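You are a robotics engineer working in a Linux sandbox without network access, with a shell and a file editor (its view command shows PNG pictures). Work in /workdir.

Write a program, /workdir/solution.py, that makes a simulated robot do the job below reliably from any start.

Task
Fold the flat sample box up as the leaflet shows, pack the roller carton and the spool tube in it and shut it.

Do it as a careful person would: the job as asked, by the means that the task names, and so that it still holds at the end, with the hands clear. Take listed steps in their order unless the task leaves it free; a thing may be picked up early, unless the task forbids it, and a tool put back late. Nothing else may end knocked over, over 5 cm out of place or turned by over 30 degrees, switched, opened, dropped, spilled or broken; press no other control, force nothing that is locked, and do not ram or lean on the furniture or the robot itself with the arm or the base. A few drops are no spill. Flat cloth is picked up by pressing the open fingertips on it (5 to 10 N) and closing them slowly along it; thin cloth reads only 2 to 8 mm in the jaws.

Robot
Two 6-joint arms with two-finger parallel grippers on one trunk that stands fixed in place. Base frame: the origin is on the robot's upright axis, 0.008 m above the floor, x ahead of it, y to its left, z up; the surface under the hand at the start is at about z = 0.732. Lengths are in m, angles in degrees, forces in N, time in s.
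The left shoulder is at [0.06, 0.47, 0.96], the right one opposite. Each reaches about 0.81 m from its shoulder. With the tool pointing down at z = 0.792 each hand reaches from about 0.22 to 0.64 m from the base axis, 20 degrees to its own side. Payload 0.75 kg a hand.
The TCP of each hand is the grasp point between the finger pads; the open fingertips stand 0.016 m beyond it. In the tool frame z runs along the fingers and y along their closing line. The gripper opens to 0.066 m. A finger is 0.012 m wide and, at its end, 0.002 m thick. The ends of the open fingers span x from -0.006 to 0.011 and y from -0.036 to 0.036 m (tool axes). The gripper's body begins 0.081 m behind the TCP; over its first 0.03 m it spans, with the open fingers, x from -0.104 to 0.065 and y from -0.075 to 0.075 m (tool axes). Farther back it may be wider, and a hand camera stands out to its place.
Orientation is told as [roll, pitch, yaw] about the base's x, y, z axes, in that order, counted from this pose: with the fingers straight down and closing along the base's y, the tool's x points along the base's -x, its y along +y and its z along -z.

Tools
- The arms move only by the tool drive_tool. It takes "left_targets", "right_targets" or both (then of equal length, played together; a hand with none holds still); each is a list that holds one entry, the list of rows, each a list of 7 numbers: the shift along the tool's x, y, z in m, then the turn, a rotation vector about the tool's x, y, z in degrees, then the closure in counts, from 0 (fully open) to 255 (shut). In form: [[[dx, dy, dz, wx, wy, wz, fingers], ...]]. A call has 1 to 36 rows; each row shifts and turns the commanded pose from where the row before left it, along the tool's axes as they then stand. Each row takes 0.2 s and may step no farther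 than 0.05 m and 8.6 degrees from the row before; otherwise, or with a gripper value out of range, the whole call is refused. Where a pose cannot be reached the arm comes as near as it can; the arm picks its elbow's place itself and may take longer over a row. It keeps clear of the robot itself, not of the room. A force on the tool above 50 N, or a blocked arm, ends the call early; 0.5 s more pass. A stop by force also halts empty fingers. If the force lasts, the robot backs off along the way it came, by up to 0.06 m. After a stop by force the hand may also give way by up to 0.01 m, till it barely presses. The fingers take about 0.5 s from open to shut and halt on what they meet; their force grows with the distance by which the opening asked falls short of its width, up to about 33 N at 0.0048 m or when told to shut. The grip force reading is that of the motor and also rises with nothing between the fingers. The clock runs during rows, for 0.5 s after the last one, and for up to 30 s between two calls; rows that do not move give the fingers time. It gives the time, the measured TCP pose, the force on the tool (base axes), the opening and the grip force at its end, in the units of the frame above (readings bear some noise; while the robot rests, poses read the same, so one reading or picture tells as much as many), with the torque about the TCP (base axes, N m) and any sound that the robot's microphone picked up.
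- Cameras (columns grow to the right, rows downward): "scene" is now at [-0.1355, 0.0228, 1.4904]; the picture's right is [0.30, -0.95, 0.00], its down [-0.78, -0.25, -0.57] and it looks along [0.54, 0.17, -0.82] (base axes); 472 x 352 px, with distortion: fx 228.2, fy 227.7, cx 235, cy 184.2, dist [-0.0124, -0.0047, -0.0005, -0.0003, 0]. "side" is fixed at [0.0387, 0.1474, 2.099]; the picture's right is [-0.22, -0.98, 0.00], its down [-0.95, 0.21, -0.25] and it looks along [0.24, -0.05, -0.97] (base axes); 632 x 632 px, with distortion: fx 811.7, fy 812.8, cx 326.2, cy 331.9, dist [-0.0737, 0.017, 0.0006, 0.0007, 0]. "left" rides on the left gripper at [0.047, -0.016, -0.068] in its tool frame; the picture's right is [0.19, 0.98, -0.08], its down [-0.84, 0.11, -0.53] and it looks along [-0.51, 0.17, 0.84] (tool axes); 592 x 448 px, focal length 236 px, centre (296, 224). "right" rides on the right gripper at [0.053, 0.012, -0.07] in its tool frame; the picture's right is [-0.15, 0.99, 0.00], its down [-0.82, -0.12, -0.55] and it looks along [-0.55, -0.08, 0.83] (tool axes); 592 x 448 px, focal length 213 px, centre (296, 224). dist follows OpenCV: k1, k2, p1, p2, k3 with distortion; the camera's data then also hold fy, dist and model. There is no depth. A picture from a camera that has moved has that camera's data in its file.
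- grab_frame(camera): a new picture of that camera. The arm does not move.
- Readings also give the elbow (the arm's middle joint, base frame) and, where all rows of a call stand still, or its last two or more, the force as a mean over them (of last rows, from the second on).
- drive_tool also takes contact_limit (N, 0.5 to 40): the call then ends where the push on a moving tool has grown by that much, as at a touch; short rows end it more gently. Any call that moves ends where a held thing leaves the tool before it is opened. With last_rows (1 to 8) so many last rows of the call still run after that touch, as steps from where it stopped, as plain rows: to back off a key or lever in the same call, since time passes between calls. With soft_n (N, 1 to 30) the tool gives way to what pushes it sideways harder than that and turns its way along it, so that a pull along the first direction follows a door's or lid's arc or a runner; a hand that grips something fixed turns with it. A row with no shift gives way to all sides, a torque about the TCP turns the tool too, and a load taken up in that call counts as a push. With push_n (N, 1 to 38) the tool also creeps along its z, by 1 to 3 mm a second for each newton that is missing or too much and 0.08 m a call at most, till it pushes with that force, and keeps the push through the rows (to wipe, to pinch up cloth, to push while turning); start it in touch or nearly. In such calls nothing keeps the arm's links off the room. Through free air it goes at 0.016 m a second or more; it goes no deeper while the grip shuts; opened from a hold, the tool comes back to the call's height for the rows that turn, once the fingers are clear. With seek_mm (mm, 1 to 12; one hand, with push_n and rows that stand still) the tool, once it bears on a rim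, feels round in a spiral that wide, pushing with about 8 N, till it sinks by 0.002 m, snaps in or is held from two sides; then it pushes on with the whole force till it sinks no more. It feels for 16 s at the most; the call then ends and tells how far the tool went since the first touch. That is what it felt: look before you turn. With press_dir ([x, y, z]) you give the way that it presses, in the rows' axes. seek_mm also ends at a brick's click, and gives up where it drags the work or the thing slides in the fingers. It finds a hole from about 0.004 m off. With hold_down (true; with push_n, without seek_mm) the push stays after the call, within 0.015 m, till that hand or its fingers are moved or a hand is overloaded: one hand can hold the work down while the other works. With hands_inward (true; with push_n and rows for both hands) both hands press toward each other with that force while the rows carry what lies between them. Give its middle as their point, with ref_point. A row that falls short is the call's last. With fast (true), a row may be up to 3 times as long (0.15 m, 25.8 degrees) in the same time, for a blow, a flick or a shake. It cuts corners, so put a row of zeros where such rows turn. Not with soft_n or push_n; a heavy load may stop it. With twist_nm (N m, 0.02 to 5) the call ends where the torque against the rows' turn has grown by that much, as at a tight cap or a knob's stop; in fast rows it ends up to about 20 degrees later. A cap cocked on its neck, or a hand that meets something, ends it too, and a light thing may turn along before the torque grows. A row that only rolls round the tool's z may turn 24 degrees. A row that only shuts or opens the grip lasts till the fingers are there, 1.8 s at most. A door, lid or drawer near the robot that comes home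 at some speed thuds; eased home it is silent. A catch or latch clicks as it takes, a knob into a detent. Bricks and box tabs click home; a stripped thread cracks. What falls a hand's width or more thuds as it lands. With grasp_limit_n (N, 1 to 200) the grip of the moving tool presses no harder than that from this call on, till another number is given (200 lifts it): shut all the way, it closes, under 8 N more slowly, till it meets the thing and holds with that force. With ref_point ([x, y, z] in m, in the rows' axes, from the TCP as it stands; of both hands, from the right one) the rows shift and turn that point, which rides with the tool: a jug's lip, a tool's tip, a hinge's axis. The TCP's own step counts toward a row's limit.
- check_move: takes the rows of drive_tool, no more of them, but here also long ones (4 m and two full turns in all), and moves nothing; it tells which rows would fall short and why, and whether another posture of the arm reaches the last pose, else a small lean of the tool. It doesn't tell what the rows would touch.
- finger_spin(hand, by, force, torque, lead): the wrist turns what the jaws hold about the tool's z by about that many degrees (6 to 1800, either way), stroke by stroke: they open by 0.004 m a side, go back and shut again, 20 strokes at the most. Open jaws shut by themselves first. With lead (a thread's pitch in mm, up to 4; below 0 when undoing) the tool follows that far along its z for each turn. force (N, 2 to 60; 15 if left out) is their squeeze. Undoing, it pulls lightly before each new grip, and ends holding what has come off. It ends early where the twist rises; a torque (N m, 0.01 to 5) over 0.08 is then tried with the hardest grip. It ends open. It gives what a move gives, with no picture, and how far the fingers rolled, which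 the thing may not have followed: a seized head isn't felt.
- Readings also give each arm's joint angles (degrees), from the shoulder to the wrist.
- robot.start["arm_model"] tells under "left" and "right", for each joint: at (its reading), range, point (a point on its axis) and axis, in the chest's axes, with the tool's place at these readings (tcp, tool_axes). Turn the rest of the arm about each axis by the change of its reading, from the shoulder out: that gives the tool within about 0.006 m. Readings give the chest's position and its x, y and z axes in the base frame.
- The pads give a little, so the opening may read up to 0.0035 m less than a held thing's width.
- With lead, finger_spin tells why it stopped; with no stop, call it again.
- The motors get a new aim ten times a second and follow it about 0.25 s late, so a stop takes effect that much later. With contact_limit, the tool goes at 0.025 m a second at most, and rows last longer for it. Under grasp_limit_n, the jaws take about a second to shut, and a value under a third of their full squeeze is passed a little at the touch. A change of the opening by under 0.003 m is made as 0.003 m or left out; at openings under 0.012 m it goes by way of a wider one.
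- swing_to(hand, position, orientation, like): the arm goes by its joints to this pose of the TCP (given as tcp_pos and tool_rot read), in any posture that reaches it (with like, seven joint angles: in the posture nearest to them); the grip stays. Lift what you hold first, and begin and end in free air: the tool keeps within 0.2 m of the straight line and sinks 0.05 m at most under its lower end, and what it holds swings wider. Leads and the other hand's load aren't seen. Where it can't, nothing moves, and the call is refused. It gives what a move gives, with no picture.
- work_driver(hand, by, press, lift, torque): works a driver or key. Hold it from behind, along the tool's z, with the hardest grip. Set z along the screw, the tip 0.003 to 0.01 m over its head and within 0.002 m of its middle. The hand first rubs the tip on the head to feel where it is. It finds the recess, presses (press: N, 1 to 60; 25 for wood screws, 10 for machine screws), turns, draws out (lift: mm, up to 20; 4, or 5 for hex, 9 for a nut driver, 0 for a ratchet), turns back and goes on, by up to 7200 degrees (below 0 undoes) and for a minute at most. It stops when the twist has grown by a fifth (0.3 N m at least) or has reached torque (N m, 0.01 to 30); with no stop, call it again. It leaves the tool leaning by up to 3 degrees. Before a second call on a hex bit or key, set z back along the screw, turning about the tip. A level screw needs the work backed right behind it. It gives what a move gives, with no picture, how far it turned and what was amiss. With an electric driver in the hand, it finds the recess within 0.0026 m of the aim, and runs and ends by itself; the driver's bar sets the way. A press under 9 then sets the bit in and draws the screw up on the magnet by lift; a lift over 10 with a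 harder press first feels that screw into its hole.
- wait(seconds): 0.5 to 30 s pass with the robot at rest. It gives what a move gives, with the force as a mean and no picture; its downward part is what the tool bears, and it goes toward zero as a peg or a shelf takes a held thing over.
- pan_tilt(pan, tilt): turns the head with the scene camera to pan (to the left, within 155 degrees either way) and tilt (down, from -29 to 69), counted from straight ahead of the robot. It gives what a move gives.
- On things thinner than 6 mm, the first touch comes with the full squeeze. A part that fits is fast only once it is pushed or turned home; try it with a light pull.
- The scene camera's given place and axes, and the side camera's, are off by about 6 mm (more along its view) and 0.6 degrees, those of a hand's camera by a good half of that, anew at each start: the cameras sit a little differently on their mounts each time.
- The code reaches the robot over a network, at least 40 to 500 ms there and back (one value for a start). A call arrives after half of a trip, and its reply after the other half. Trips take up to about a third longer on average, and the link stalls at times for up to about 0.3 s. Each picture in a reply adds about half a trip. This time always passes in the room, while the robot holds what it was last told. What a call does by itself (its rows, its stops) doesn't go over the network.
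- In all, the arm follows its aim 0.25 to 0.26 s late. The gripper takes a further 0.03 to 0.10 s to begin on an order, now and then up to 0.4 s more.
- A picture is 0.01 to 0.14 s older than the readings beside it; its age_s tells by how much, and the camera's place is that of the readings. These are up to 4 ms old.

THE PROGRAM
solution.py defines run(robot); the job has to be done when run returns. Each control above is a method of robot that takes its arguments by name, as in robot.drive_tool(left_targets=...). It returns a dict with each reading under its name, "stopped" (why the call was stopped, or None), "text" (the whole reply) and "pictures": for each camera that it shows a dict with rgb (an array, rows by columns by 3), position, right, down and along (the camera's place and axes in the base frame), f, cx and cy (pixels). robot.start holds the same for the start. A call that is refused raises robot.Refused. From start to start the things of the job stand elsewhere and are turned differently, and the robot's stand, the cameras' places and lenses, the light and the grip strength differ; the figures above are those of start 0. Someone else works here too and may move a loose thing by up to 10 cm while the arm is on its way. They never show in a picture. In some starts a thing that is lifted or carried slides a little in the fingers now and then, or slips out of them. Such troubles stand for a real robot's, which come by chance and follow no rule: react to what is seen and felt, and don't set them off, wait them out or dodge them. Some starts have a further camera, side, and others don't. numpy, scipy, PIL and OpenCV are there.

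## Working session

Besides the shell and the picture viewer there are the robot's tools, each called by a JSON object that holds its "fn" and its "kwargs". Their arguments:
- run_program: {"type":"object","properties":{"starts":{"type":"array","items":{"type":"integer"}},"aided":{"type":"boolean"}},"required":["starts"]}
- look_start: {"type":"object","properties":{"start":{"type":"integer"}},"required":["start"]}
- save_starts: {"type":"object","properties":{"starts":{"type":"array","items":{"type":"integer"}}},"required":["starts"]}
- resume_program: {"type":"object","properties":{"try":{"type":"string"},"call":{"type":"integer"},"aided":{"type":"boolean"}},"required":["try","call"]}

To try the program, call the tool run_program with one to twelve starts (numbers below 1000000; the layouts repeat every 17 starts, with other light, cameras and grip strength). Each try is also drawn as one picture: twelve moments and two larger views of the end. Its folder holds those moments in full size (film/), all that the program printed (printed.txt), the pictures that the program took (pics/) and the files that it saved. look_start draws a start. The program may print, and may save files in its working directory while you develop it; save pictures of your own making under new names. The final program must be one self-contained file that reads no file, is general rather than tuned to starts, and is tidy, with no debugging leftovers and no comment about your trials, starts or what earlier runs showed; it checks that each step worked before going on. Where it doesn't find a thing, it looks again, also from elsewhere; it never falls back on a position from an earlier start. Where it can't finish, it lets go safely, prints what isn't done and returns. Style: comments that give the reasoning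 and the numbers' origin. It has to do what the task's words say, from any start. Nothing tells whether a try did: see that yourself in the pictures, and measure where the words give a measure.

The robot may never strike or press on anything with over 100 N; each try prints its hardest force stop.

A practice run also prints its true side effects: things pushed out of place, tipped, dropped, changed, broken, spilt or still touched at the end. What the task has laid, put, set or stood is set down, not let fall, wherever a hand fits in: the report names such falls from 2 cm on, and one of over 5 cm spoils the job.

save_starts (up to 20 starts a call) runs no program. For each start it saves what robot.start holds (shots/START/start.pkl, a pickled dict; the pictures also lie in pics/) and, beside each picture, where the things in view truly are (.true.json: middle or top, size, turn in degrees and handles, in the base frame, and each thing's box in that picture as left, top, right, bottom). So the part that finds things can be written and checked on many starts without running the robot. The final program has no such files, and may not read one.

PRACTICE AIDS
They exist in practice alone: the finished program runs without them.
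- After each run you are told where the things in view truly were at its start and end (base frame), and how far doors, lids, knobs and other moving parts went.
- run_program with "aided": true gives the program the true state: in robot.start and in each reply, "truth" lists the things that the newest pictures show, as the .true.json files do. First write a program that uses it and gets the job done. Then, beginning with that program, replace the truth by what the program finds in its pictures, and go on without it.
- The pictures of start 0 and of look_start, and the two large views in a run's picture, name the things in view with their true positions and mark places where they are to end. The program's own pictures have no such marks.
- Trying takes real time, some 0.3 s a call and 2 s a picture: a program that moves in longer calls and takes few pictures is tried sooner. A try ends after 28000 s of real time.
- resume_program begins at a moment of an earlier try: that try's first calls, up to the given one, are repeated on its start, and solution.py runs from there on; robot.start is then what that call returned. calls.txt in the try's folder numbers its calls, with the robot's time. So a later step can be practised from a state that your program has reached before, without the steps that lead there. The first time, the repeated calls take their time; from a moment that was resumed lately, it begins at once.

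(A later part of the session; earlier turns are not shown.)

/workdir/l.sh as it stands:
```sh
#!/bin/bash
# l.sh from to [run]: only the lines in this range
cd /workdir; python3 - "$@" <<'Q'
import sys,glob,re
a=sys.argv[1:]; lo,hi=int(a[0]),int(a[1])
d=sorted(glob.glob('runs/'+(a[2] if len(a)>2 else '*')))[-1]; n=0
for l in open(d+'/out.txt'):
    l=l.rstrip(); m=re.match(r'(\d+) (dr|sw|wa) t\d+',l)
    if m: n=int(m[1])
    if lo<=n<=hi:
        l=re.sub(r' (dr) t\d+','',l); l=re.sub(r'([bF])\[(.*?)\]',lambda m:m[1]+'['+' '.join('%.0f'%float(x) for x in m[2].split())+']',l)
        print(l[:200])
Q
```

```bash
cd /workdir && cat o.sh m.sh; ./o.sh 075_start74 170 | sed -n 1,150p
```

```text
d=$(ls -d /workdir/runs/${1:-}* | tail -1); echo $d; grep -v "^   fit" $d/out.txt | sed -E 's/ F\[[^]]*\]//' | cut -c1-${2:-130}
n() { /workdir/l.sh "$@" | grep -v "^   fit" | cut -c1-230; }; n "$@"
/workdir/runs/075_start74
STEP 0 find the things on the bench
1 sw t2 L b[-119.5 458.7 238.0] e[-44.9 321.9 -58.0] w65.9 box [322 -118 741] -16 t0  
2 sw t4 R b[-201.3 -299.3 237.4] e[-131.4 -175.9 -59.6] w65.9   
4 wa t8   
6 dr t17 L b[-10.5 99.6 220.3] e[-3.2 -0.5 0.3] w65.9   
9 dr t22 L b[-21.9 76.4 142.8] e[-0.3 -0.9 -0.6] w65.9   
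12 dr t29 L b[-2.7 94.6 118.9] e[-0.7 0.2 0.3] w65.9   
15 dr t36 L b[-203.1 542.8 234.2] e[-0.5 -1.3 -0.5] w65.9   
  item 16 spool scene 1.01 [-5.8 -3.3] 5 roll 0(0) 0.96 0.99
  item 17 rolle scene 1.08 [-5.2 -2.8] -2 roll 0(0) 0.93
18 wa t39   
CHECKPOINT 1 075_start74 18 t39
STEP 1 clear the room that the blank needs
  plan carry the spool tube left (1, 0, 0, 0, 24) 2 0 |  0s
19 dr t44 L b[-100.3 309.0 94.2] e[-1.4 -0.5 -0.3] w65.9   
  item 20 spool left 1.00 [2.4 -1.6] 1 roll 0(0) 0.93 0.93
21 dr t49 L b[-92.0 312.4 32.8] e[-0.7 -0.9 0.3] w47.5   
  item 22 spool left 1.00 [3.0 -1.2] 1 roll 0(0) 0.88 0.88
23 dr t53 L b[-90.6 313.5 5.0] e[0.2 -0.4 0.5] w47.5   
24 dr t57 L b[-92.4 314.4 3.5] e[-1.6 0.5 -1.0] w23.8   
25 dr t59 L b[-94.0 315.1 33.2] e[-3.1 1.2 -3.3] w23.8   
26 dr t63 L b[-97.2 408.2 34.9] e[0.8 0.7 -1.6] w23.8   
27 dr t65 L b[-97.1 407.7 6.1] e[0.9 0.2 1.6] w23.8   
28 dr t67 L b[-99.9 408.5 44.4] e[-1.9 1.0 -2.1] w33.7   
29 dr t70 L b[-203.1 543.4 233.7] e[-0.5 -0.7 -0.9] w65.9   
  item 30 spool scene 1.07 [-3.2 -1.8] 0 roll 0(0) 1.02 1.02
  plan carry the roller carton left (1, 0, 0, 0, 24) 0 3.142 |  0s
31 dr t76 L b[30.8 331.3 94.2] e[0.3 -0.0 -0.3] w65.9   
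  item 32 rolle left 1.01 [3.5 -1.0] 0 roll 0(0) 0.94 0.00 0.65 0.64 0.95 0.00 0.65 0.65
33 dr t82 L b[38.1 336.3 33.9] e[-0.2 0.8 1.4] w65.9   
  item 34 rolle left 1.00 [3.5 -1.0] 1 roll 0(0) 0.90 0.00 0.57 0.56 0.90 0.00 0.57 0.56
35 dr t87 L b[37.7 336.6 4.4] e[-0.6 1.1 -0.1] w65.9   
36 dr t91 L b[36.8 336.9 3.0] e[-1.5 1.4 -1.5] w45.6   
37 dr t93 L b[36.0 336.5 32.4] e[-2.2 1.0 -4.1] w45.6   
38 dr t98 L b[51.0 377.5 36.4] e[-48.1 -62.0 -0.1] w22.3 LEFT 14   
MISHAP 38 stopped in row 14 (left hand): the held thing left the tool; the commanded pose is now the measured one @ make_room>set_aside>carry>move>drive
39 dr t100 L b[54.8 376.3 18.6] e[3.9 -1.2 11.1] w0.0   {'stopped': "stopped in row 5 (left hand): the force on the tool changed by as much as was asked; the commanded po
40 dr t103 L b[55.9 376.2 92.5] e[1.7 -0.2 3.9] w23.9   
41 sw t104 L b[48.6 377.8 138.0] e[-5.6 1.4 49.5] w23.9   
42 sw t107 L b[-200.8 543.5 232.1] e[-255.0 167.1 73.6] w23.9   
43 dr t112 L b[-29.8 71.1 194.2] e[-0.1 -2.2 1.3] w65.9   
  plan carry the roller carton left (-1, 0, 0, 0, 24) 0 0 |  0s
46 dr t119 L b[52.6 375.8 95.8] e[1.3 0.6 0.9] w65.9   
  item 47 rolle left 1.01 [5.3 -1.0] 2 roll 0(0) 0.93 0.43 0.69 0.69
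  plan carry the roller carton left (-1, 0, 0, 0, 24) 0 0 |  0s
48 dr t125 L b[45.9 361.7 93.7] e[1.4 1.1 -0.8] w65.9   
  item 49 rolle left 1.00 [4.3 -0.6] 2 roll 0(0) 0.93 0.00 0.66 0.66 0.93 0.00 0.66 0.66
50 dr t130 L b[44.1 361.0 33.3] e[0.6 0.3 0.8] w65.9   
  item 51 rolle left 1.00 [4.3 -0.6] 2 roll 0(0) 0.90 0.00 0.58 0.58 0.90 0.00 0.58 0.58
52 dr t135 L b[44.2 361.3 4.4] e[0.7 0.6 -0.1] w65.9   
53 dr t140 L b[43.0 360.7 1.8] e[-0.5 0.0 -2.7] w45.6   
54 dr t142 L b[40.6 361.2 31.5] e[-2.9 0.5 -5.0] w45.6   
55 dr t146 L b[95.8 439.8 34.2] e[-1.1 0.1 -2.3] w45.6   
56 dr t148 L b[96.8 439.9 2.9] e[-0.1 0.2 -1.6] w45.6   
57 dr t150 L b[96.8 439.7 44.6] e[-0.1 0.1 -1.9] w55.7   
58 dr t154 L b[-205.8 544.5 233.4] e[-0.9 0.7 -1.6] w64.7   
  item 59 rolle scene 1.01 [1.4 1.4] -8 roll 0(0) 0.89
60 wa t156   
CHECKPOINT 2 075_start74 60 t156
STEP 2 fold up the first side
61 sw t158 R b[-75.1 -211.8 247.2] e[-1.6 -2.9 12.1] w65.9   
62 dr t160 R b[5.5 -132.5 222.6] e[-0.1 0.3 0.9] w65.9   
65 dr t166 R b[-8.9 -118.6 141.4] e[-0.4 0.3 -2.0] w65.9   
68 dr t170 R b[-3.3 -65.9 113.1] e[-0.6 -0.4 0.3] w65.9   
71 dr t178 R b[43.7 -164.3 62.6] e[0.9 1.5 -0.7] w65.9   
74 dr t187 R b[-34.9 -75.0 114.6] e[0.0 -0.1 -2.7] w65.9   
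77 dr t194 R b[-65.5 -206.8 234.7] e[-0.3 0.9 -0.4] w65.9   
78 dr t200 L b[-22.7 47.2 107.5] e[-0.8 -2.6 -1.3] w64.7   
81 dr t208 L b[16.9 144.2 60.7] e[0.8 0.7 0.4] w64.7   
84 dr t217 L b[-40.5 31.9 111.9] e[-0.6 0.6 -1.8] w64.7   
  plan lever up a side right 40 side+ -1 0 0 |  0s
87 dr t225 L b[-202.5 542.7 234.6] e[-0.1 -1.4 -0.8] w64.7   
88 dr t229 R b[107.7 1.4 15.1] e[2.3 -2.0 -2.0] w65.9   
90 dr t232 R b[107.0 1.7 0.8] e[1.6 -1.7 1.3] w65.4   
91 dr t233 R b[109.1 1.6 0.6] e[5.2 -1.8 1.0] w61.5   
92 dr t235 R b[106.7 0.1 -0.1] e[2.7 -3.3 -0.5] w61.0   
93 dr t238 R b[103.8 -0.7 2.4] e[0.3 -4.1 -1.1] w55.2  side+=7 
94 dr t239 R b[103.2 -0.8 4.1] e[0.1 -4.2 -1.4] w54.9  side+=11 
95 dr t241 R b[102.3 -0.5 7.0] e[0.1 -3.9 -1.4] w54.5 box [319 -118 741] -18 t0 side+=18 
96 dr t243 R b[100.8 -0.6 9.7] e[-0.2 -4.0 -1.5] w53.9  side+=24 
97 dr t247 R b[94.7 -0.6 17.7] e[-0.7 -4.0 -1.3] w51.5  side+=47 
98 dr t249 R b[100.3 0.1 10.2] e[-0.7 -3.3 -0.9] w43.0 LEFT 4  box [315 -116 741] -17 t0 side+=20 
99 dr t250 L b[-202.9 542.7 234.8] e[0.0 -1.1 -0.6] w64.7 R b[99.6 -0.0 9.2] e[-1.4 -3.4 -1.9] F[-0.0 -2.4 4.2] w42.6   
100 dr t253 R b[104.5 5.6 19.0] e[-1.9 2.2 3.0] w65.7 box [310 -114 741] -17 t0  
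101 dr t255 R b[93.8 5.2 66.9] e[0.4 1.8 2.5] w65.7   
102 sw t257 R b[90.0 -2.4 66.4] e[-3.5 -5.8 2.1] w65.7   
103 dr t261 R b[13.5 -57.2 210.9] e[0.2 0.1 -1.1] w65.7   
  plan lever up a side right 40 side+ -1 0 0 |  0s
106 dr t266 R b[104.9 3.9 28.5] e[-0.6 0.5 -0.0] w65.7   
108 dr t270 R b[106.5 3.7 -0.2] e[1.1 0.3 0.3] w65.7   
109 dr t271 R b[107.4 3.0 -0.2] e[4.1 -0.4 0.2] w60.1   
110 dr t273 R b[104.2 -0.5 -0.3] e[0.9 -3.9 -0.8] w59.5 box [307 -115 741] -17 t0  
111 dr t276 R b[101.1 -0.0 1.8] e[-1.7 -3.4 -1.7] w51.5  side+=26 
112 dr t278 R b[100.6 -0.2 3.7] e[-1.9 -3.6 -1.8] w51.1  side+=30 
113 dr t280 R b[99.2 0.0 6.2] e[-2.4 -3.4 -2.0] w50.3  side+=38 
114 dr t281 R b[98.1 -0.1 8.6] e[-2.3 -3.5 -2.3] w49.4  side+=44 
115 dr t285 R b[91.7 0.0 15.8] e[-3.2 -3.4 -2.8] w45.5  side+=69 
116 dr t288 R b[99.2 0.5 9.5] e[-1.2 -2.9 -1.5] w42.8 LEFT 4  box [303 -113 741] -17 t0 side+=40 
117 dr t289 L b[-194.8 540.3 235.0] e[0.1 -0.8 -0.4] w64.7 R b[99.2 0.6 9.3] e[-1.2 -2.8 -1.7] F[-0.1 -4.3 3.6] w42.8   
118 dr t291 R b[106.0 6.8 20.0] e[-0.3 3.4 3.9] w65.8 box [299 -111 741] -17 t0 side+=36 
119 dr t294 R b[93.9 2.8 67.5] e[0.4 -0.6 3.1] w65.8   
120 sw t295 R b[90.3 -4.3 68.0] e[-3.1 -7.7 3.6] w65.8   
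121 dr t299 R b[13.7 -57.6 209.2] e[-1.5 0.1 -2.6] w65.8   
  plan lever up a side right 40 side+ -1 0 0 |  0s
124 dr t305 R b[105.4 4.6 23.4] e[-0.0 1.2 -0.8] w65.8   
126 dr t308 R b[107.0 4.4 0.6] e[1.5 1.0 1.1] w65.7   
127 dr t310 R b[108.5 4.2 0.5] e[4.8 0.8 0.9] w60.9   
128 dr t312 R b[105.6 0.8 0.3] e[1.9 -2.6 -0.1] w60.3 box [296 -112 741] -18 t0  
129 dr t314 R b[99.1 1.1 2.2] e[-4.2 -2.3 -1.4] w43.5  side+=44 
130 dr t316 R b[98.3 1.3 3.4] e[-4.5 -2.1 -2.1] w42.8  side+=49 
131 dr t317 R b[97.3 0.9 5.5] e[-4.7 -2.5 -2.8] w42.1  side+=56 
132 dr t319 R b[96.1 0.9 7.5] e[-4.7 -2.5 -3.6] w41.4  side+=62 
133 dr t323 R b[91.9 1.0 15.0] e[-3.3 -2.4 -3.9] w41.2  side+=80 
134 dr t325 R b[99.2 0.9 10.3] e[-1.6 -2.5 -0.8] w43.3 box [292 -112 741] -17 t0 side+=45 
135 dr t327 R b[106.0 3.6 16.8] e[-0.4 0.2 0.7] w65.9 box [289 -111 741] -16 t0  
136 dr t330 R b[94.6 3.6 64.4] e[1.1 0.2 0.1] w65.9   
137 dr t334 R b[15.5 -58.0 209.3] e[-1.6 -0.1 -2.2] w65.9   
  plan lever up a side right 40 side+ -1 0 0 |  0s
140 dr t339 R b[103.2 3.7 26.1] e[-2.3 0.3 -0.2] w65.9   
142 dr t342 R b[106.7 3.4 1.1] e[1.3 0.0 1.6] w65.9   
143 dr t344 R b[108.4 3.4 1.1] e[4.9 0.0 1.5] w60.2   
144 dr t346 R b[106.1 0.6 0.7] e[2.6 -2.8 0.3] w59.6   
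145 dr t349 R b[98.5 0.9 2.5] e[-4.6 -2.5 -1.0] w44.4   
146 dr t350 R b[98.0 1.1 4.0] e[-4.7 -2.3 -1.5] w44.0  side+=50 
147 dr t352 R b[96.9 1.0 6.2] e[-4.9 -2.4 -2.1] w43.3  side+=56 
148 dr t353 R b[95.9 0.9 8.2] e[-4.8 -2.5 -2.9] w42.6  side+=63 
149 dr t357 R b[91.7 1.3 15.5] e[-3.4 -2.1 -3.3] w42.8  side+=79 
150 dr t360 R b[98.6 0.2 9.6] e[-2.1 -3.2 -1.4] w42.6 box [281 -111 741] -17 t0 side+=48 
151 dr t361 R b[105.6 2.2 15.7] e[-0.8 -1.2 -0.3] w65.7 box [277 -108 741] -16 t0 side+=44 
152 dr t364 R b[93.5 1.6 63.3] e[0.1 -1.8 -1.1] w65.7   
153 dr t368 R b[18.4 -57.5 210.1] e[0.2 0.7 -1.2] w65.7   
  plan lever up a side right 40 side+ -1 0 0 |  0s
156 dr t374 R b[105.4 4.4 25.0] e[-0.0 1.0 -0.7] w65.7   
159 dr t378 R b[106.3 4.0 0.2] e[0.9 0.6 0.7] w65.4   
160 dr t379 R b[108.2 3.6 0.3] e[4.6 0.2 0.6] w60.6   
161 dr t381 R b[106.3 1.7 -0.1] e[2.7 -1.7 -0.5] w60.1   
162 dr t384 R b[99.2 1.3 2.2] e[-3.9 -2.1 -1.3] w42.1   
163 dr t385 R b[98.8 1.2 3.5] e[-3.9 -2.2 -2.0] w41.9   
164 dr t387 R b[98.1 1.1 5.7] e[-3.8 -2.3 -2.7] w41.2  side+=51 
165 dr t388 R b[97.0 1.2 7.4] e[-3.7 -2.2 -3.7] w40.7  side+=58 
166 dr t392 R b[92.5 1.1 15.0] e[-2.6 -2.3 -3.8] w40.6  side+=75 
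167 dr t394 R b[97.4 0.6 9.8] e[-3.3 -2.8 -1.2] w42.8 box [275 -111 741] -17 t0 side+=54 
168 dr t396 R b[105.4 4.1 17.2] e[-1.0 0.7 1.1] w65.8 box [272 -110 741] -16 t0 side+=44 
169 dr t399 R b[95.3 2.2 62.5] e[1.9 -1.2 -1.8] w65.8   
170 dr t403 R b[17.9 -59.4 209.2] e[-0.1 -0.6 -2.0] w65.8   
  plan lever up a side right 40 side+ -1 0 0 |  0s
173 dr t409 R b[104.5 3.5 28.1] e[-0.9 0.1 1.2] w65.8   
176 dr t413 R b[105.8 4.5 0.3] e[0.4 1.1 0.8] w65.7   
177 dr t415 R b[107.6 4.3 0.5] e[4.2 0.9 0.8] w59.9   
```

View /workdir/runs/075_start74/film.png

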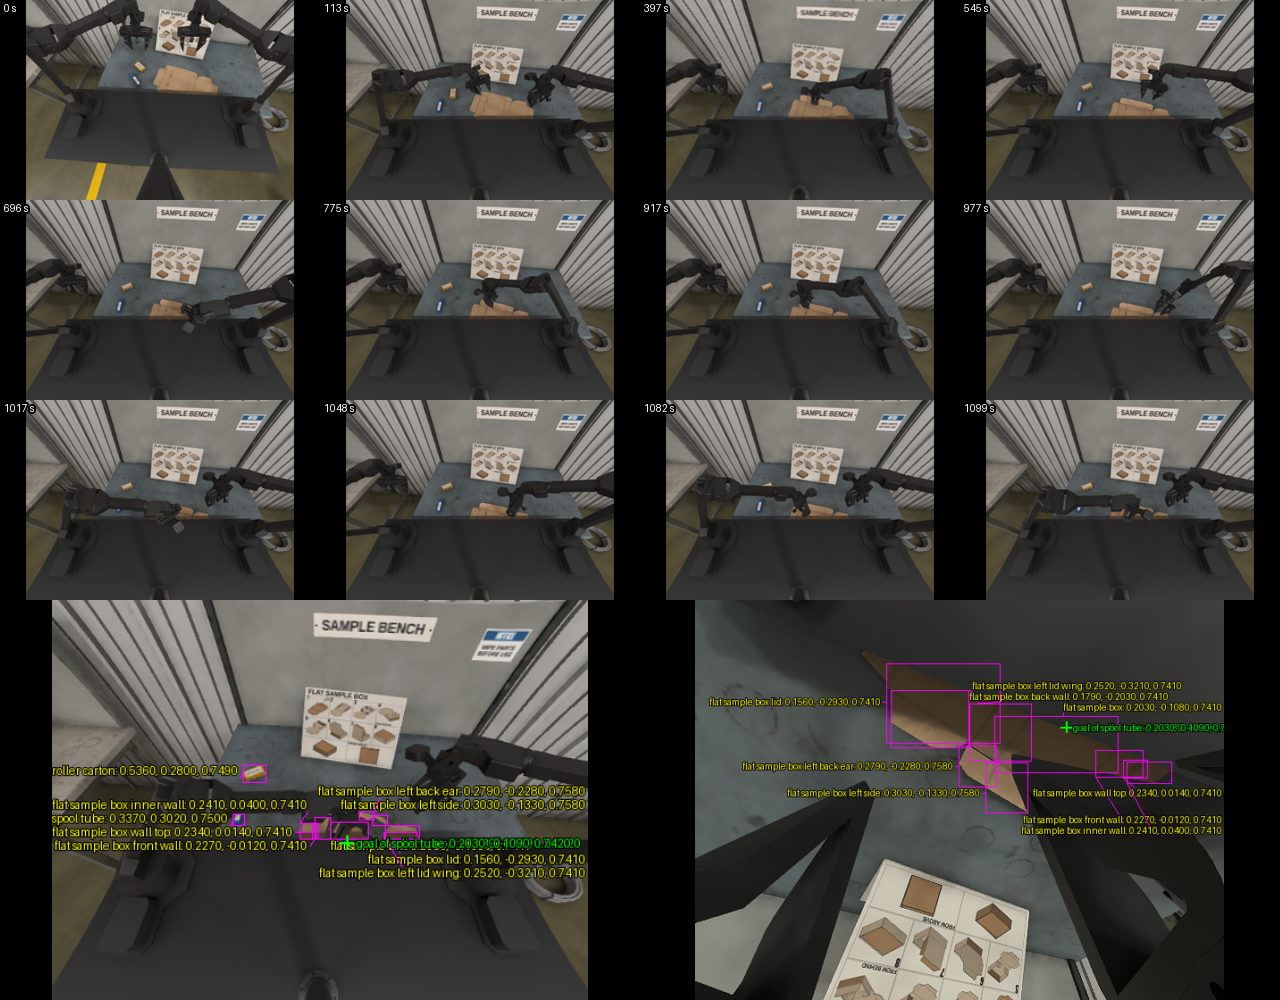

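```bash
cd /workdir && sed -n 1,290p src/f_fold.py
```

```text
# ---------------------------------------------------------------- folding

SIDES = ((1, "+"), (-1, "-"))
FLIPS = (1, -1)          # the two ways round in which a hand can take the same hold
KEEPS = 0.58             # the share of a bend that a crease keeps, when it is held for some seconds
# How far ahead the box lies: the far side is in reach only when the box is near, and the hand
# clears the robot's deck at the near side only when the box is far.
NEAR, MIDWAY, FAR = 0.32, 0.355, 0.385
OVERBEND = 130           # degrees, so that a side stays at about 75
EAR_BEND = 145           # an ear must stay near square, or its lower corner catches on the wall
WING_BEND = 126          # so that a wing stays at about 73


def press(newtons):
    return (0, 0, -newtons)


def carried(pose, here, there):
    """The pose of a hand that goes with the box from one place to another."""
    turn = rz(there[2] - here[2])
    return Pose([*there[:2], 0] + turn @ (pose.tip - [*here[:2], 0]), turn @ pose.axes, pose.opening, turn @ pose.push)


class Folder(Surveyor):
    """The leaflet's steps. Each goes by the crease angles as last seen, so it can be tried again."""

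    def __init__(self, robot):
        super().__init__(robot)
        self.aside, self.slips, self.misses, self.overbent = 0.0, 0, 0, []
        self.packed_at = None

    def require(self, **least):
        for crease, degrees in least.items():
            if self.est.angle(crease) < degrees:
                raise Stuck(f"the {crease} stays at {self.est.angle(crease):.0f} degrees")

    def rolled(self):
        return self.est.angle("top") + self.est.angle("inner")

    def shape(self, place=None, **degrees):
        """The panels' frames as they are, but for these creases and, if given, the box's place."""
        angles = {**self.est.angles(), **{c: a * DEG for c, a in degrees.items()}}
        x, y, yaw = self.place() if place is None else place
        return folded(angles, np.array([x, y, self.bench() + CARD / 2]), rz(yaw))

    def raised_sides(self):
        """Those that are steep enough for a finger to get under them."""
        return [side for side in ("side+", "side-") if self.est.angle(side) > 27]

    def station(self, x, yaw=0):
        """Where the box is worked on: between the shoulders, this far ahead."""
        return np.array([x, self.aside, yaw * DEG])

    def choose_station(self):
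        """Square before the robot, or as little aside as keeps the blank 20 mm off the leaflet."""
        def room(aside):
            return min(from_solid(self.obstacles["leaflet"],
                                  placed(EDGE_POINT, (FAR, aside, 0), self.bench())).min(), 0.02)
        self.aside = max(np.arange(-8, 9) * 0.005, key=lambda aside: room(aside) - abs(aside) / 4)

    def pinch(self, hand, pose):
        self.move(0.05, rest=4, grasp_limit_n=HARD, **{hand: [pose, pose.but(opening=SHUT)]})
        if not 0.8 * MM < self.est.opening[hand] < CARD + 3 * MM:
            raise Stuck("the fingers have missed the card")

    def slide(self, hand, place):
        """Takes the box, which this hand has by a side, to (x, y, yaw). That side is lifted a
        little, as the soft arm would trail far behind if it pressed the card on the bench."""
        here, pose = self.place(), self.aim(hand).but()
        if not np.allclose(place, here):
            way = [carried(pose, here, at).but(2 * MM * EZ) for at in np.linspace(here, place, 5)]
            self.move(0.06, rest=1, **{hand: way + [carried(pose, here, place)]})
            self.est.x[self.est.at["place"]] = place + self.lag(hand) * [1, 1, 0]
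            self.est.loosen_box(2.5 + np.linalg.norm(self.lag(hand)[:2]) / MM)

    def tipped(self, pose, y, degrees, place=None):
        """The pose of a hand that goes with the box as that tips about a line across it at y (mm)."""
        R, t = self.shape(place)["bottom"]
        turn, pivot = rot(degrees * DEG * R[:, 0]), t + y * MM * R[:, 1]
        return Pose(pivot + turn @ (pose.tip - pivot), turn @ pose.axes, pose.opening)

    def bring(self, place, slack=1.0):
        """Fetches the box to (x, y, yaw) by a side, as nearly as there is room for."""
        for wider in (1, 2, 3):
            if (abs(wrap(place - self.place())) < max(slack, wider) * np.array([0.008, 0.011, 3 * DEG])).all():
                return
            for hand in HANDS:
                if self.aim(hand).push.any():
                    self.withdraw(hand, 0.07)
            angles = {side: self.est.angle(side) for side in self.raised_sides()}
            try:
                hand, _, goal = self.take_side(angles, HANDS, place)
            except Cramped:
                return
            self.slide(hand, goal)
            self.withdraw(hand, opening=0.04)
            for side, angle in angles.items():
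                self.est.expect(side, angle, 3)
            self.inspect(hand)

    def best_place(self, x, options, path_of, touched, dislike=None, trouble=0.0, **holds):
        """Where, near the station x, a step has the most room, and so has a hand that holds the
        box at the pose given for it. The box may stay where it is if that adds less risk than
        the trouble of moving it."""
        here, least = self.place(), 1e9

        def ease(place, start=self.station(x)):
            nonlocal least
            self.est.x[self.est.at["place"]] = place
            card = card_points(self.est.frames())
            gaps = [from_solid(planes, card).min() for planes in self.obstacles.values()]
            gaps.append(0.035 - self.off_bench(card[CARD_PANEL == 0]).max())
            cost = 3 * np.linalg.norm((place - start) * [1, 1, 0.25]) + np.exp(-np.array(gaps) / (6 * MM)).sum()
            cost += sum(self.risk(hand, [(carried(pose, here, place), self.est.frames())], NAMES)
                        for hand, pose in holds.items())
            cost += self.safest(options, path_of, touched, (), dislike, least + trouble + 0.01 - cost)[1]
            least = min(least, cost)
            return -cost
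        steps = np.array([0.012, 0.012, 4 * DEG])
        place, best = climb(ease, self.station(x), steps, 1)
        if best < -1:
            # Between the deck and the leaflet, the best place may lie beyond worse ones.
            around = self.station(x) + np.array(
                list(itertools.product((-4, -2, 0, 2), (-2.5, 0, 2.5), (-2.5, 0, 2.5)))) * steps
            place, best = climb(ease, max([place, *around], key=ease), steps, 1)
        return here if ease(here, here) > best - trouble else place

    def arrange(self, what, x, options, path_of, touched, dislike=None):
        """Chooses a way of doing a step, after moving the box if that is worth it."""
        options = list(options)
        if self.raised_sides() and self.safest(options, path_of, touched, (), dislike, 0.5)[0] is None:
            self.bring(self.best_place(x, options, path_of, touched, dislike, trouble=0.4))
        return self.choose(what, options, path_of, touched, (), dislike)

    def bear_down(self, hand, pose, newtons):
        self.move(0.05, **{hand: [pose.but(5 * MM * EZ)]
                           + [pose.but(push=press(k * newtons)) for k in (0, 0.3, 0.6, 1)]})

    def lever(self, x, sides):
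        """One stroke at a side that lies too flat for a finger to get under it. One finger pins
        the bottom 12 mm from the crease, the other squeezes the side's cut edge, and the hand
        tilts inward, so no net force shoves the light blank."""
        def span(side):
            return (12 + 48 * math.cos(self.est.angle(side) * DEG)) * MM

        def pose(side, flip, along, lean, tilt, width, height=0, inset=12):
            _, at, out, _ = PANELS[side]
            hinge = np.cross(out, EZ)
            axes = rot(tilt * DEG * hinge) @ rot(lean * DEG * out) @ aimed(-EZ, flip * out)
            height += 1.5 + 5 * abs(math.sin(lean * DEG))
            return on_panel(self.est.frames()["bottom"], at / MM - inset * out + along * hinge + height * EZ,
                            axes, width, -flip)

        def path(_, top, side, *hold):
            return [(pose(side, *hold, tilt, OPEN if tilt < 0 else span(side) - 2 * MM),
                     self.shape(**{side: self.est.angle(side) + max(tilt, 0)})) for tilt in (-3, top / 2, top)]

        def dislike(hand, top, side, flip, along, lean):
            return ((40 - top) / 20 + abs(along) / 500 + abs(lean) / (40 if self.est.angle(side) < 8 else 200)
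                    + 0.2 * (hand != self.busy))
        # Tilted by over 40 degrees, the sharp fingertip would dig into the card.
        hand, top, *hold = self.arrange(
            "lever up a side", x,
            itertools.product(HANDS, (40, 32), sides, FLIPS, (-50, -25, 0, 25, 50), (0, -10, 10, -20, 20)),
            path, ("bottom", *sides), dislike)
        angle, width = self.est.angle(hold[0]), span(hold[0])
        self.take_turn(hand)
        self.travel(hand, pose(*hold, -3.5, OPEN, 18 + 48 * math.sin(angle * DEG), 14))
        self.look(hand)
        # The pinning finger slides while the jaws close, so it presses hard only after that.
        self.bear_down(hand, pose(*hold, -3.5, OPEN, 0, 14), 10)
        self.move(0.05, rest=2, **{hand: pose(*hold, -3.5, width + MM, 0, 13).but(push=press(10))})
        self.move(0.05, rest=3, **{hand: [pose(*hold, -2, width + MM, 0, 13).but(push=press(n)) for n in (25, 40)]})
        # The edge is lifted by friction, so a stiff crease needs a hard squeeze, and the pin must
        # stand that, short of the 50 N at which the robot stops. Hence the force readings on the way.
        grip, pin = ((15, 33), (21, 39), (26, 42), (19, 42), (30, 43))[self.slips % 5]

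        def stroke(tilt, newtons):
            return pose(*hold, tilt, width - (1.5 + 0.1 * tilt) * MM).but(opening=width - 16 * MM, push=press(newtons))
        asked = 40 + (31 - np.clip(self.force[hand][2], 14, 33)) / 0.7
        self.move(0.05, grasp_limit_n=15, **{hand: [stroke(tilt, asked) for tilt in [-2.5] * 7 + [0, 4]]})
        for share, tilts in ((0.6, (6, 8)), (1, (11, 14)), (1, (17, 20))):
            asked += np.clip(pin - np.linalg.norm(self.force[hand]), -8, 8)
            self.move(0.05, grasp_limit_n=15 + share * (grip - 15), **{hand: [stroke(tilt, asked) for tilt in tilts]})
        # From here on the press adds to the squeeze, and would pull the pin along.
        self.move(0.05, rest=12, grasp_limit_n=0.7 * grip,
                  **{hand: [stroke(tilt, asked - tilt + (45 - pin) / 0.7) for tilt in range(24, top + 1, 4)]})
        # If the jaws have closed as far as they were told, they have slipped off the flat side.
        reached = angle + (14 if angle < 15 and self.est.opening[hand] < width - 13 * MM else top - 5)
        self.move(0.05, **{hand: stroke(20, 14)})
        # The jaws are quicker than the arm, and would drag the blank if the pin were still on it.
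        self.move(0.05, grasp_limit_n=HARD,
                  **{hand: [pose(*hold, 15, width - 4 * MM, 4)] * 3 + [pose(*hold, 15, OPEN, 6)]})
        self.withdraw(hand)
        self.est.expect(hold[0], max(KEEPS * reached, angle), 8)
        self.inspect(hand, 0)
        self.slips += self.est.angle(hold[0]) < angle + 5

    def on_side(self, side, flip, along, lean, angle=90, opening=SHUT, place=None):
        """A pinch deep down a side; once the back is up, at its rim, above what may lie in the box."""
        _, at, out, _ = PANELS[side]
        height = 38 if self.est.angle("back") > 25 else 16
        return on_panel(self.shape(place, **{side: angle})[side], at / MM + height * out + along * EY,
                        rz(lean * DEG) @ aimed(-out, flip * EZ), opening)

    def take_side(self, sides, hands, goal, bend=90, partners=(), places=(-40, -20, 0, 20, 40), tip=(0, 0), **later):
        """Squeezes a half-raised side upright between the fingers, in a way that leaves room to
        bend it on, to slide the box to the goal, and to tip it or to set later crease angles there. Gives
        the hand, its pose for any angle of the side, and how far it can take the box."""
        def astride(side, *hold):
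            outward = 0.024 * math.cos(self.est.angle(side) * DEG)
            return pose(side, *hold, 90, 0.024 + 1.8 * outward).but(
                self.est.box_pose()[1] @ PANELS[side][2] * outward - 0.6 * outward * EZ)

        def path(_, share, side, *hold):
            there = here + share * miss
            stops = [(here, 90), (here, bend), ((here + there) / 2, 90), (there, 90)]
            return ([(astride(side, *hold), self.shape())]
                    + [(pose(side, *hold, angle, CARD, at), self.shape(at, **{side: angle})) for at, angle in stops]
                    + [(self.tipped(pose(side, *hold, 90, CARD, there), *tip, there),
                        self.shape(there, **{side: 90}, **later))])

        def dislike(hand, share, side, flip, along, lean):
            return 1.5 * (1 - share) + abs(along) / 300 + abs(lean) / 300 + 0.2 * (hand != self.busy)
        pose, here, miss = self.on_side, self.place(), wrap(goal - self.place())
        hand, share, *hold = self.choose(
            "take a side",
            itertools.product(hands, (1, 0.6, 0.3), sides, FLIPS, places, (0, -10, 10, -20, 20, -30, 30, -45, 45)),
            path, ("bottom", *sides), partners, dislike)
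        self.take_turn(hand)
        self.travel(hand, astride(*hold).but((self.bench() + 0.073 - pose(*hold).tip[2]) * EZ))
        self.look(hand)
        self.move(0.05, **{hand: astride(*hold)})
        self.move(0.025, rest=3, **{hand: pose(*hold, 90)})
        self.est.expect(hold[0], 88, 6)
        if not 0.8 * MM < self.est.opening[hand] < 13 * MM:
            raise Stuck("the fingers have missed a side")
        return hand, functools.partial(pose, *hold), here + share * miss

    def raise_side(self, to_do):
        """Levers up a side, whichever has more room, until it can be pinched and overbent. The
        first is done where the blank lies; from then on it is a handle to move the blank by."""
        for _ in range(12):
            low = [side for side in ("side+", "side-") if self.est.angle(side) < (45 if side in self.overbent else 62)]
            if len(low) < to_do:
                return
            side = max(low, key=lambda side: (side not in self.overbent, self.est.angle(side)))
            x, next_x = (NEAR, FAR) if side == "side+" else (FAR, NEAR)
            if side not in self.raised_sides():
                self.lever(x, low if max(map(self.est.angle, low)) < 8 else [side])
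                continue
            hand, pose, goal = self.take_side([side], HANDS, self.station(next_x if len(low) > 1 else MIDWAY), OVERBEND)
            self.move(0.05, **{hand: [pose(110), pose(OVERBEND)]})
            self.call("wait", seconds=7)
            self.overbent.append(side)
            self.move(0.05, **{hand: [pose(110), pose(90)]})
            self.slide(hand, goal)
            self.est.expect(side, KEEPS * OVERBEND, 8)
            self.withdraw(hand, opening=0.045)
            self.inspect(hand)
        raise Stuck("a side does not stay up")

    def holding_down(self, hand, places, work, x=0):
        """How to stand both open fingertips on the flat card, at one of these places along it,
        clear of the other hand's work. Gives a function for that pose."""
        level, yaws = 1.5, range(0, 360, 15)
        if self.packed_at is not None:       # the bottom is covered, so they stand along the stiff tube
            places, level, yaws = (self.packed_at,), 24, (90, 270)

        def pose(y, yaw, lean):
            return on_panel(self.est.frames()["bottom"], (x, y, level + 5 * abs(math.sin(lean * DEG))),
                            rz(yaw * DEG) @ ry(lean * DEG) @ DOWN, 0.04)
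        flat = [n for n in NAMES if all(frames[n][0][2, 2] > 0.98 for _, frames in work)]
        work = [work[0], work[len(work) // 2], work[-1]]
        _, *hold = self.choose(
            "hold the box down", itertools.product([hand], places, yaws, (0, -15, 15, -25, 25, -35, 35)),
            lambda _, *hold: [(pose(*hold), frames) for _, frames in work], flat, [p for p, _ in work],
            lambda _, y, yaw, lean: abs(lean) / 300 + places.index(y) / 10)
        return functools.partial(pose, *hold)

    def bend(self, hand, panel, grips, degrees, stands, x, places, newtons):
        """Pinches a free panel by its faces and turns it about its crease. Each grip is a point
        of the flat blank (mm) and the heading in which the fingers come to it. To gain room,
        the hand may also move a crease below: a stand gives its first and last angle."""
        def shape(stand, share):
            spans = {**stand, panel: (None, degrees)}
            return self.shape(**{c: b + (1 - share) * ((a or self.est.angle(c)) - b) for c, (a, b) in spans.items()})
```

```bash
cd /workdir && cat l.sh; ./l.sh 118 142 075_start74 | cut -c1-260
```

```text
#!/bin/bash
# l.sh from to [run]: only the lines in this range
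cd /workdir; python3 - "$@" <<'Q'
import sys,glob,re
a=sys.argv[1:]; lo,hi=int(a[0]),int(a[1])
d=sorted(glob.glob('runs/'+(a[2] if len(a)>2 else '*')))[-1]; n=0
for l in open(d+'/out.txt'):
    l=l.rstrip(); m=re.match(r'(\d+) (dr|sw|wa) t\d+',l)
    if m: n=int(m[1])
    if lo<=n<=hi:
        l=re.sub(r' (dr) t\d+','',l); l=re.sub(r'([bF])\[(.*?)\]',lambda m:m[1]+'['+' '.join('%.0f'%float(x) for x in m[2].split())+']',l)
        print(l[:200])
Q
118 R b[106 7 20] e[-0.3 3.4 3.9] F[0 3 -3] w65.8 box [299 -111 741] -17 t0 side+=36
119 R b[94 3 68] e[0.4 -0.6 3.1] F[1 2 -3] w65.8
120 sw t295 R b[90 -4 68] e[-3.1 -7.7 3.6] F[-1 -1 -2] w65.8
121 R b[14 -58 209] e[-1.5 0.1 -2.6] F[2 3 0] w65.8
   fit right 0.69 [4.7 -1.5 3.6] -0.6 side+=6(36)
   fit scene 0.86 [3.0 -1.7 3.7] -0.5 side+=8(36)
  plan lever up a side right 40 side+ -1 0 0 |  0s
124 R b[105 5 23] e[-0.0 1.2 -0.8] F[-2 -3 1] w65.8
   fit right 0.78 [-2.1 0.7 3.6] -0.4 side+=8(36)
126 R b[107 4 1] e[1.5 1.0 1.1] F[-1 -1 13] w65.7
127 R b[108 4 0] e[4.8 0.8 0.9] F[4 5 6] w60.9
128 R b[106 1 0] e[1.9 -2.6 -0.1] F[3 4 16] w60.3 box [296 -112 741] -18 t0
129 R b[99 1 2] e[-4.2 -2.3 -1.4] F[4 6 31] w43.5  side+=44
130 R b[98 1 3] e[-4.5 -2.1 -2.1] F[3 6 38] w42.8  side+=49
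131 R b[97 1 6] e[-4.7 -2.5 -2.8] F[4 5 38] w42.1  side+=56
132 R b[96 1 8] e[-4.7 -2.5 -3.6] F[5 8 39] w41.4  side+=62
133 R b[92 1 15] e[-3.3 -2.4 -3.9] F[2 0 28] w41.2  side+=80
134 R b[99 1 10] e[-1.6 -2.5 -0.8] F[-1 -2 0] w43.3 box [292 -112 741] -17 t0 side+=45
135 R b[106 4 17] e[-0.4 0.2 0.7] F[-0 -1 -2] w65.9 box [289 -111 741] -16 t0
136 R b[95 4 64] e[1.1 0.2 0.1] F[2 4 -2] w65.9
137 R b[16 -58 209] e[-1.6 -0.1 -2.2] F[2 4 -0] w65.9
   fit right 0.74 [1.5 -0.7 3.5] -0.5 side+=9(43)
   fit scene 0.88 [1.3 -1.1 3.5] -0.5 side+=11(43)
  plan lever up a side right 40 side+ -1 0 0 |  0s
140 R b[103 4 26] e[-2.3 0.3 -0.2] F[-2 -3 1] w65.9
   fit right 0.74 [-3.1 1.3 3.4] -1.4 side+=10(43)
142 R b[107 3 1] e[1.3 0.0 1.6] F[-1 -1 12] w65.9
```

```bash
cd /workdir && ./l.sh 84 108 075_start74 | cut -c1-200; cat show.py; ls runs/075_start74 | head -20; python3 show.py 075_start74 104-107
```

```text
84 L b[-40 32 112] e[-0.6 0.6 -1.8] F[0 -1 -2] w64.7
   fit scene 0.93 [-0.7 -1.2 3.5] -0.3
   fit left 0.92 [-0.7 -1.1 3.6] -0.3
  plan lever up a side right 40 side+ -1 0 0 |  0s
87 L b[-202 543 235] e[-0.1 -1.4 -0.8] F[3 1 1] w64.7
88 R b[108 1 15] e[2.3 -2.0 -2.0] F[-2 -3 1] w65.9
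   fit right 0.90 [-0.9 -1.0 3.6] -0.4
90 R b[107 2 1] e[1.6 -1.7 1.3] F[-4 -8 15] w65.4
91 R b[109 2 1] e[5.2 -1.8 1.0] F[2 2 8] w61.5
92 R b[107 0 -0] e[2.7 -3.3 -0.5] F[5 5 16] w61.0
93 R b[104 -1 2] e[0.3 -4.1 -1.1] F[7 7 30] w55.2  side+=7
94 R b[103 -1 4] e[0.1 -4.2 -1.4] F[7 6 32] w54.9  side+=11
95 R b[102 -0 7] e[0.1 -3.9 -1.4] F[6 3 35] w54.5 box [319 -118 741] -18 t0 side+=18
96 R b[101 -1 10] e[-0.2 -4.0 -1.5] F[5 5 35] w53.9  side+=24
97 R b[95 -1 18] e[-0.7 -4.0 -1.3] F[2 -1 29] w51.5  side+=47
98 R b[100 0 10] e[-0.7 -3.3 -0.9] F[1 2 -1] w43.0 LEFT 4  box [315 -116 741] -17 t0 side+=20
99 L b[-203 543 235] e[0.0 -1.1 -0.6] F[1 0 -1] w64.7 R b[100 -0 9] e[-1.4 -3.4 -1.9] F[-0 -2 4] w42.6
100 R b[104 6 19] e[-1.9 2.2 3.0] F[-1 -1 -1] w65.7 box [310 -114 741] -17 t0
101 R b[94 5 67] e[0.4 1.8 2.5] F[1 3 -2] w65.7
102 sw t257 R b[90 -2 66] e[-3.5 -5.8 2.1] F[1 2 -1] w65.7
103 R b[14 -57 211] e[0.2 0.1 -1.1] F[2 4 -0] w65.7
   fit right 0.78 [3.5 -3.5 3.4] -0.0 side+=14(19)
   fit scene 0.90 [0.8 -1.7 3.5] 0.1 side+=13(19)
  plan lever up a side right 40 side+ -1 0 0 |  0s
106 R b[105 4 28] e[-0.6 0.5 -0.0] F[-2 -4 1] w65.7
   fit right 0.93 [-1.1 -0.3 3.6] 0.1
108 R b[106 4 -0] e[1.1 0.3 0.3] F[-0 -1 11] w65.7
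import sys,glob,cv2
from util import sheet
d=sorted(glob.glob('/workdir/runs/'+(sys.argv[1] if len(sys.argv)>1 and sys.argv[1]!='-' else '')+'*'))[-1]
fs=sorted(glob.glob(d+'/o*.jpg'))
if len(sys.argv)>2:
    sel=[]
    for a in sys.argv[2:]:
        lo,hi=(list(map(int,a.split('-')))*2)[:2]; sel+=[f for f in fs if lo<=int(f.split('/o')[-1].split('_')[0])<=hi]
    fs=sel
n=len(fs); print(d,n); sheet([cv2.imread(f) for f in fs],'/workdir/v/a.png',*((n,592) if n<3 else (2,592) if n==4 else (3,480) if n<=9 else (4,400)))
calls.txt
film
film.png
log.pkl
o005_scene.jpg
o007_left.jpg
o008_scene.jpg
o010_left.jpg
o011_scene.jpg
o013_left.jpg
o014_scene.jpg
o016_scene.jpg
o017_scene.jpg
o020_left.jpg
o022_left.jpg
o030_scene.jpg
o032_left.jpg
o034_left.jpg
o044_left.jpg
o045_scene.jpg
/workdir/runs/075_start74 3
```

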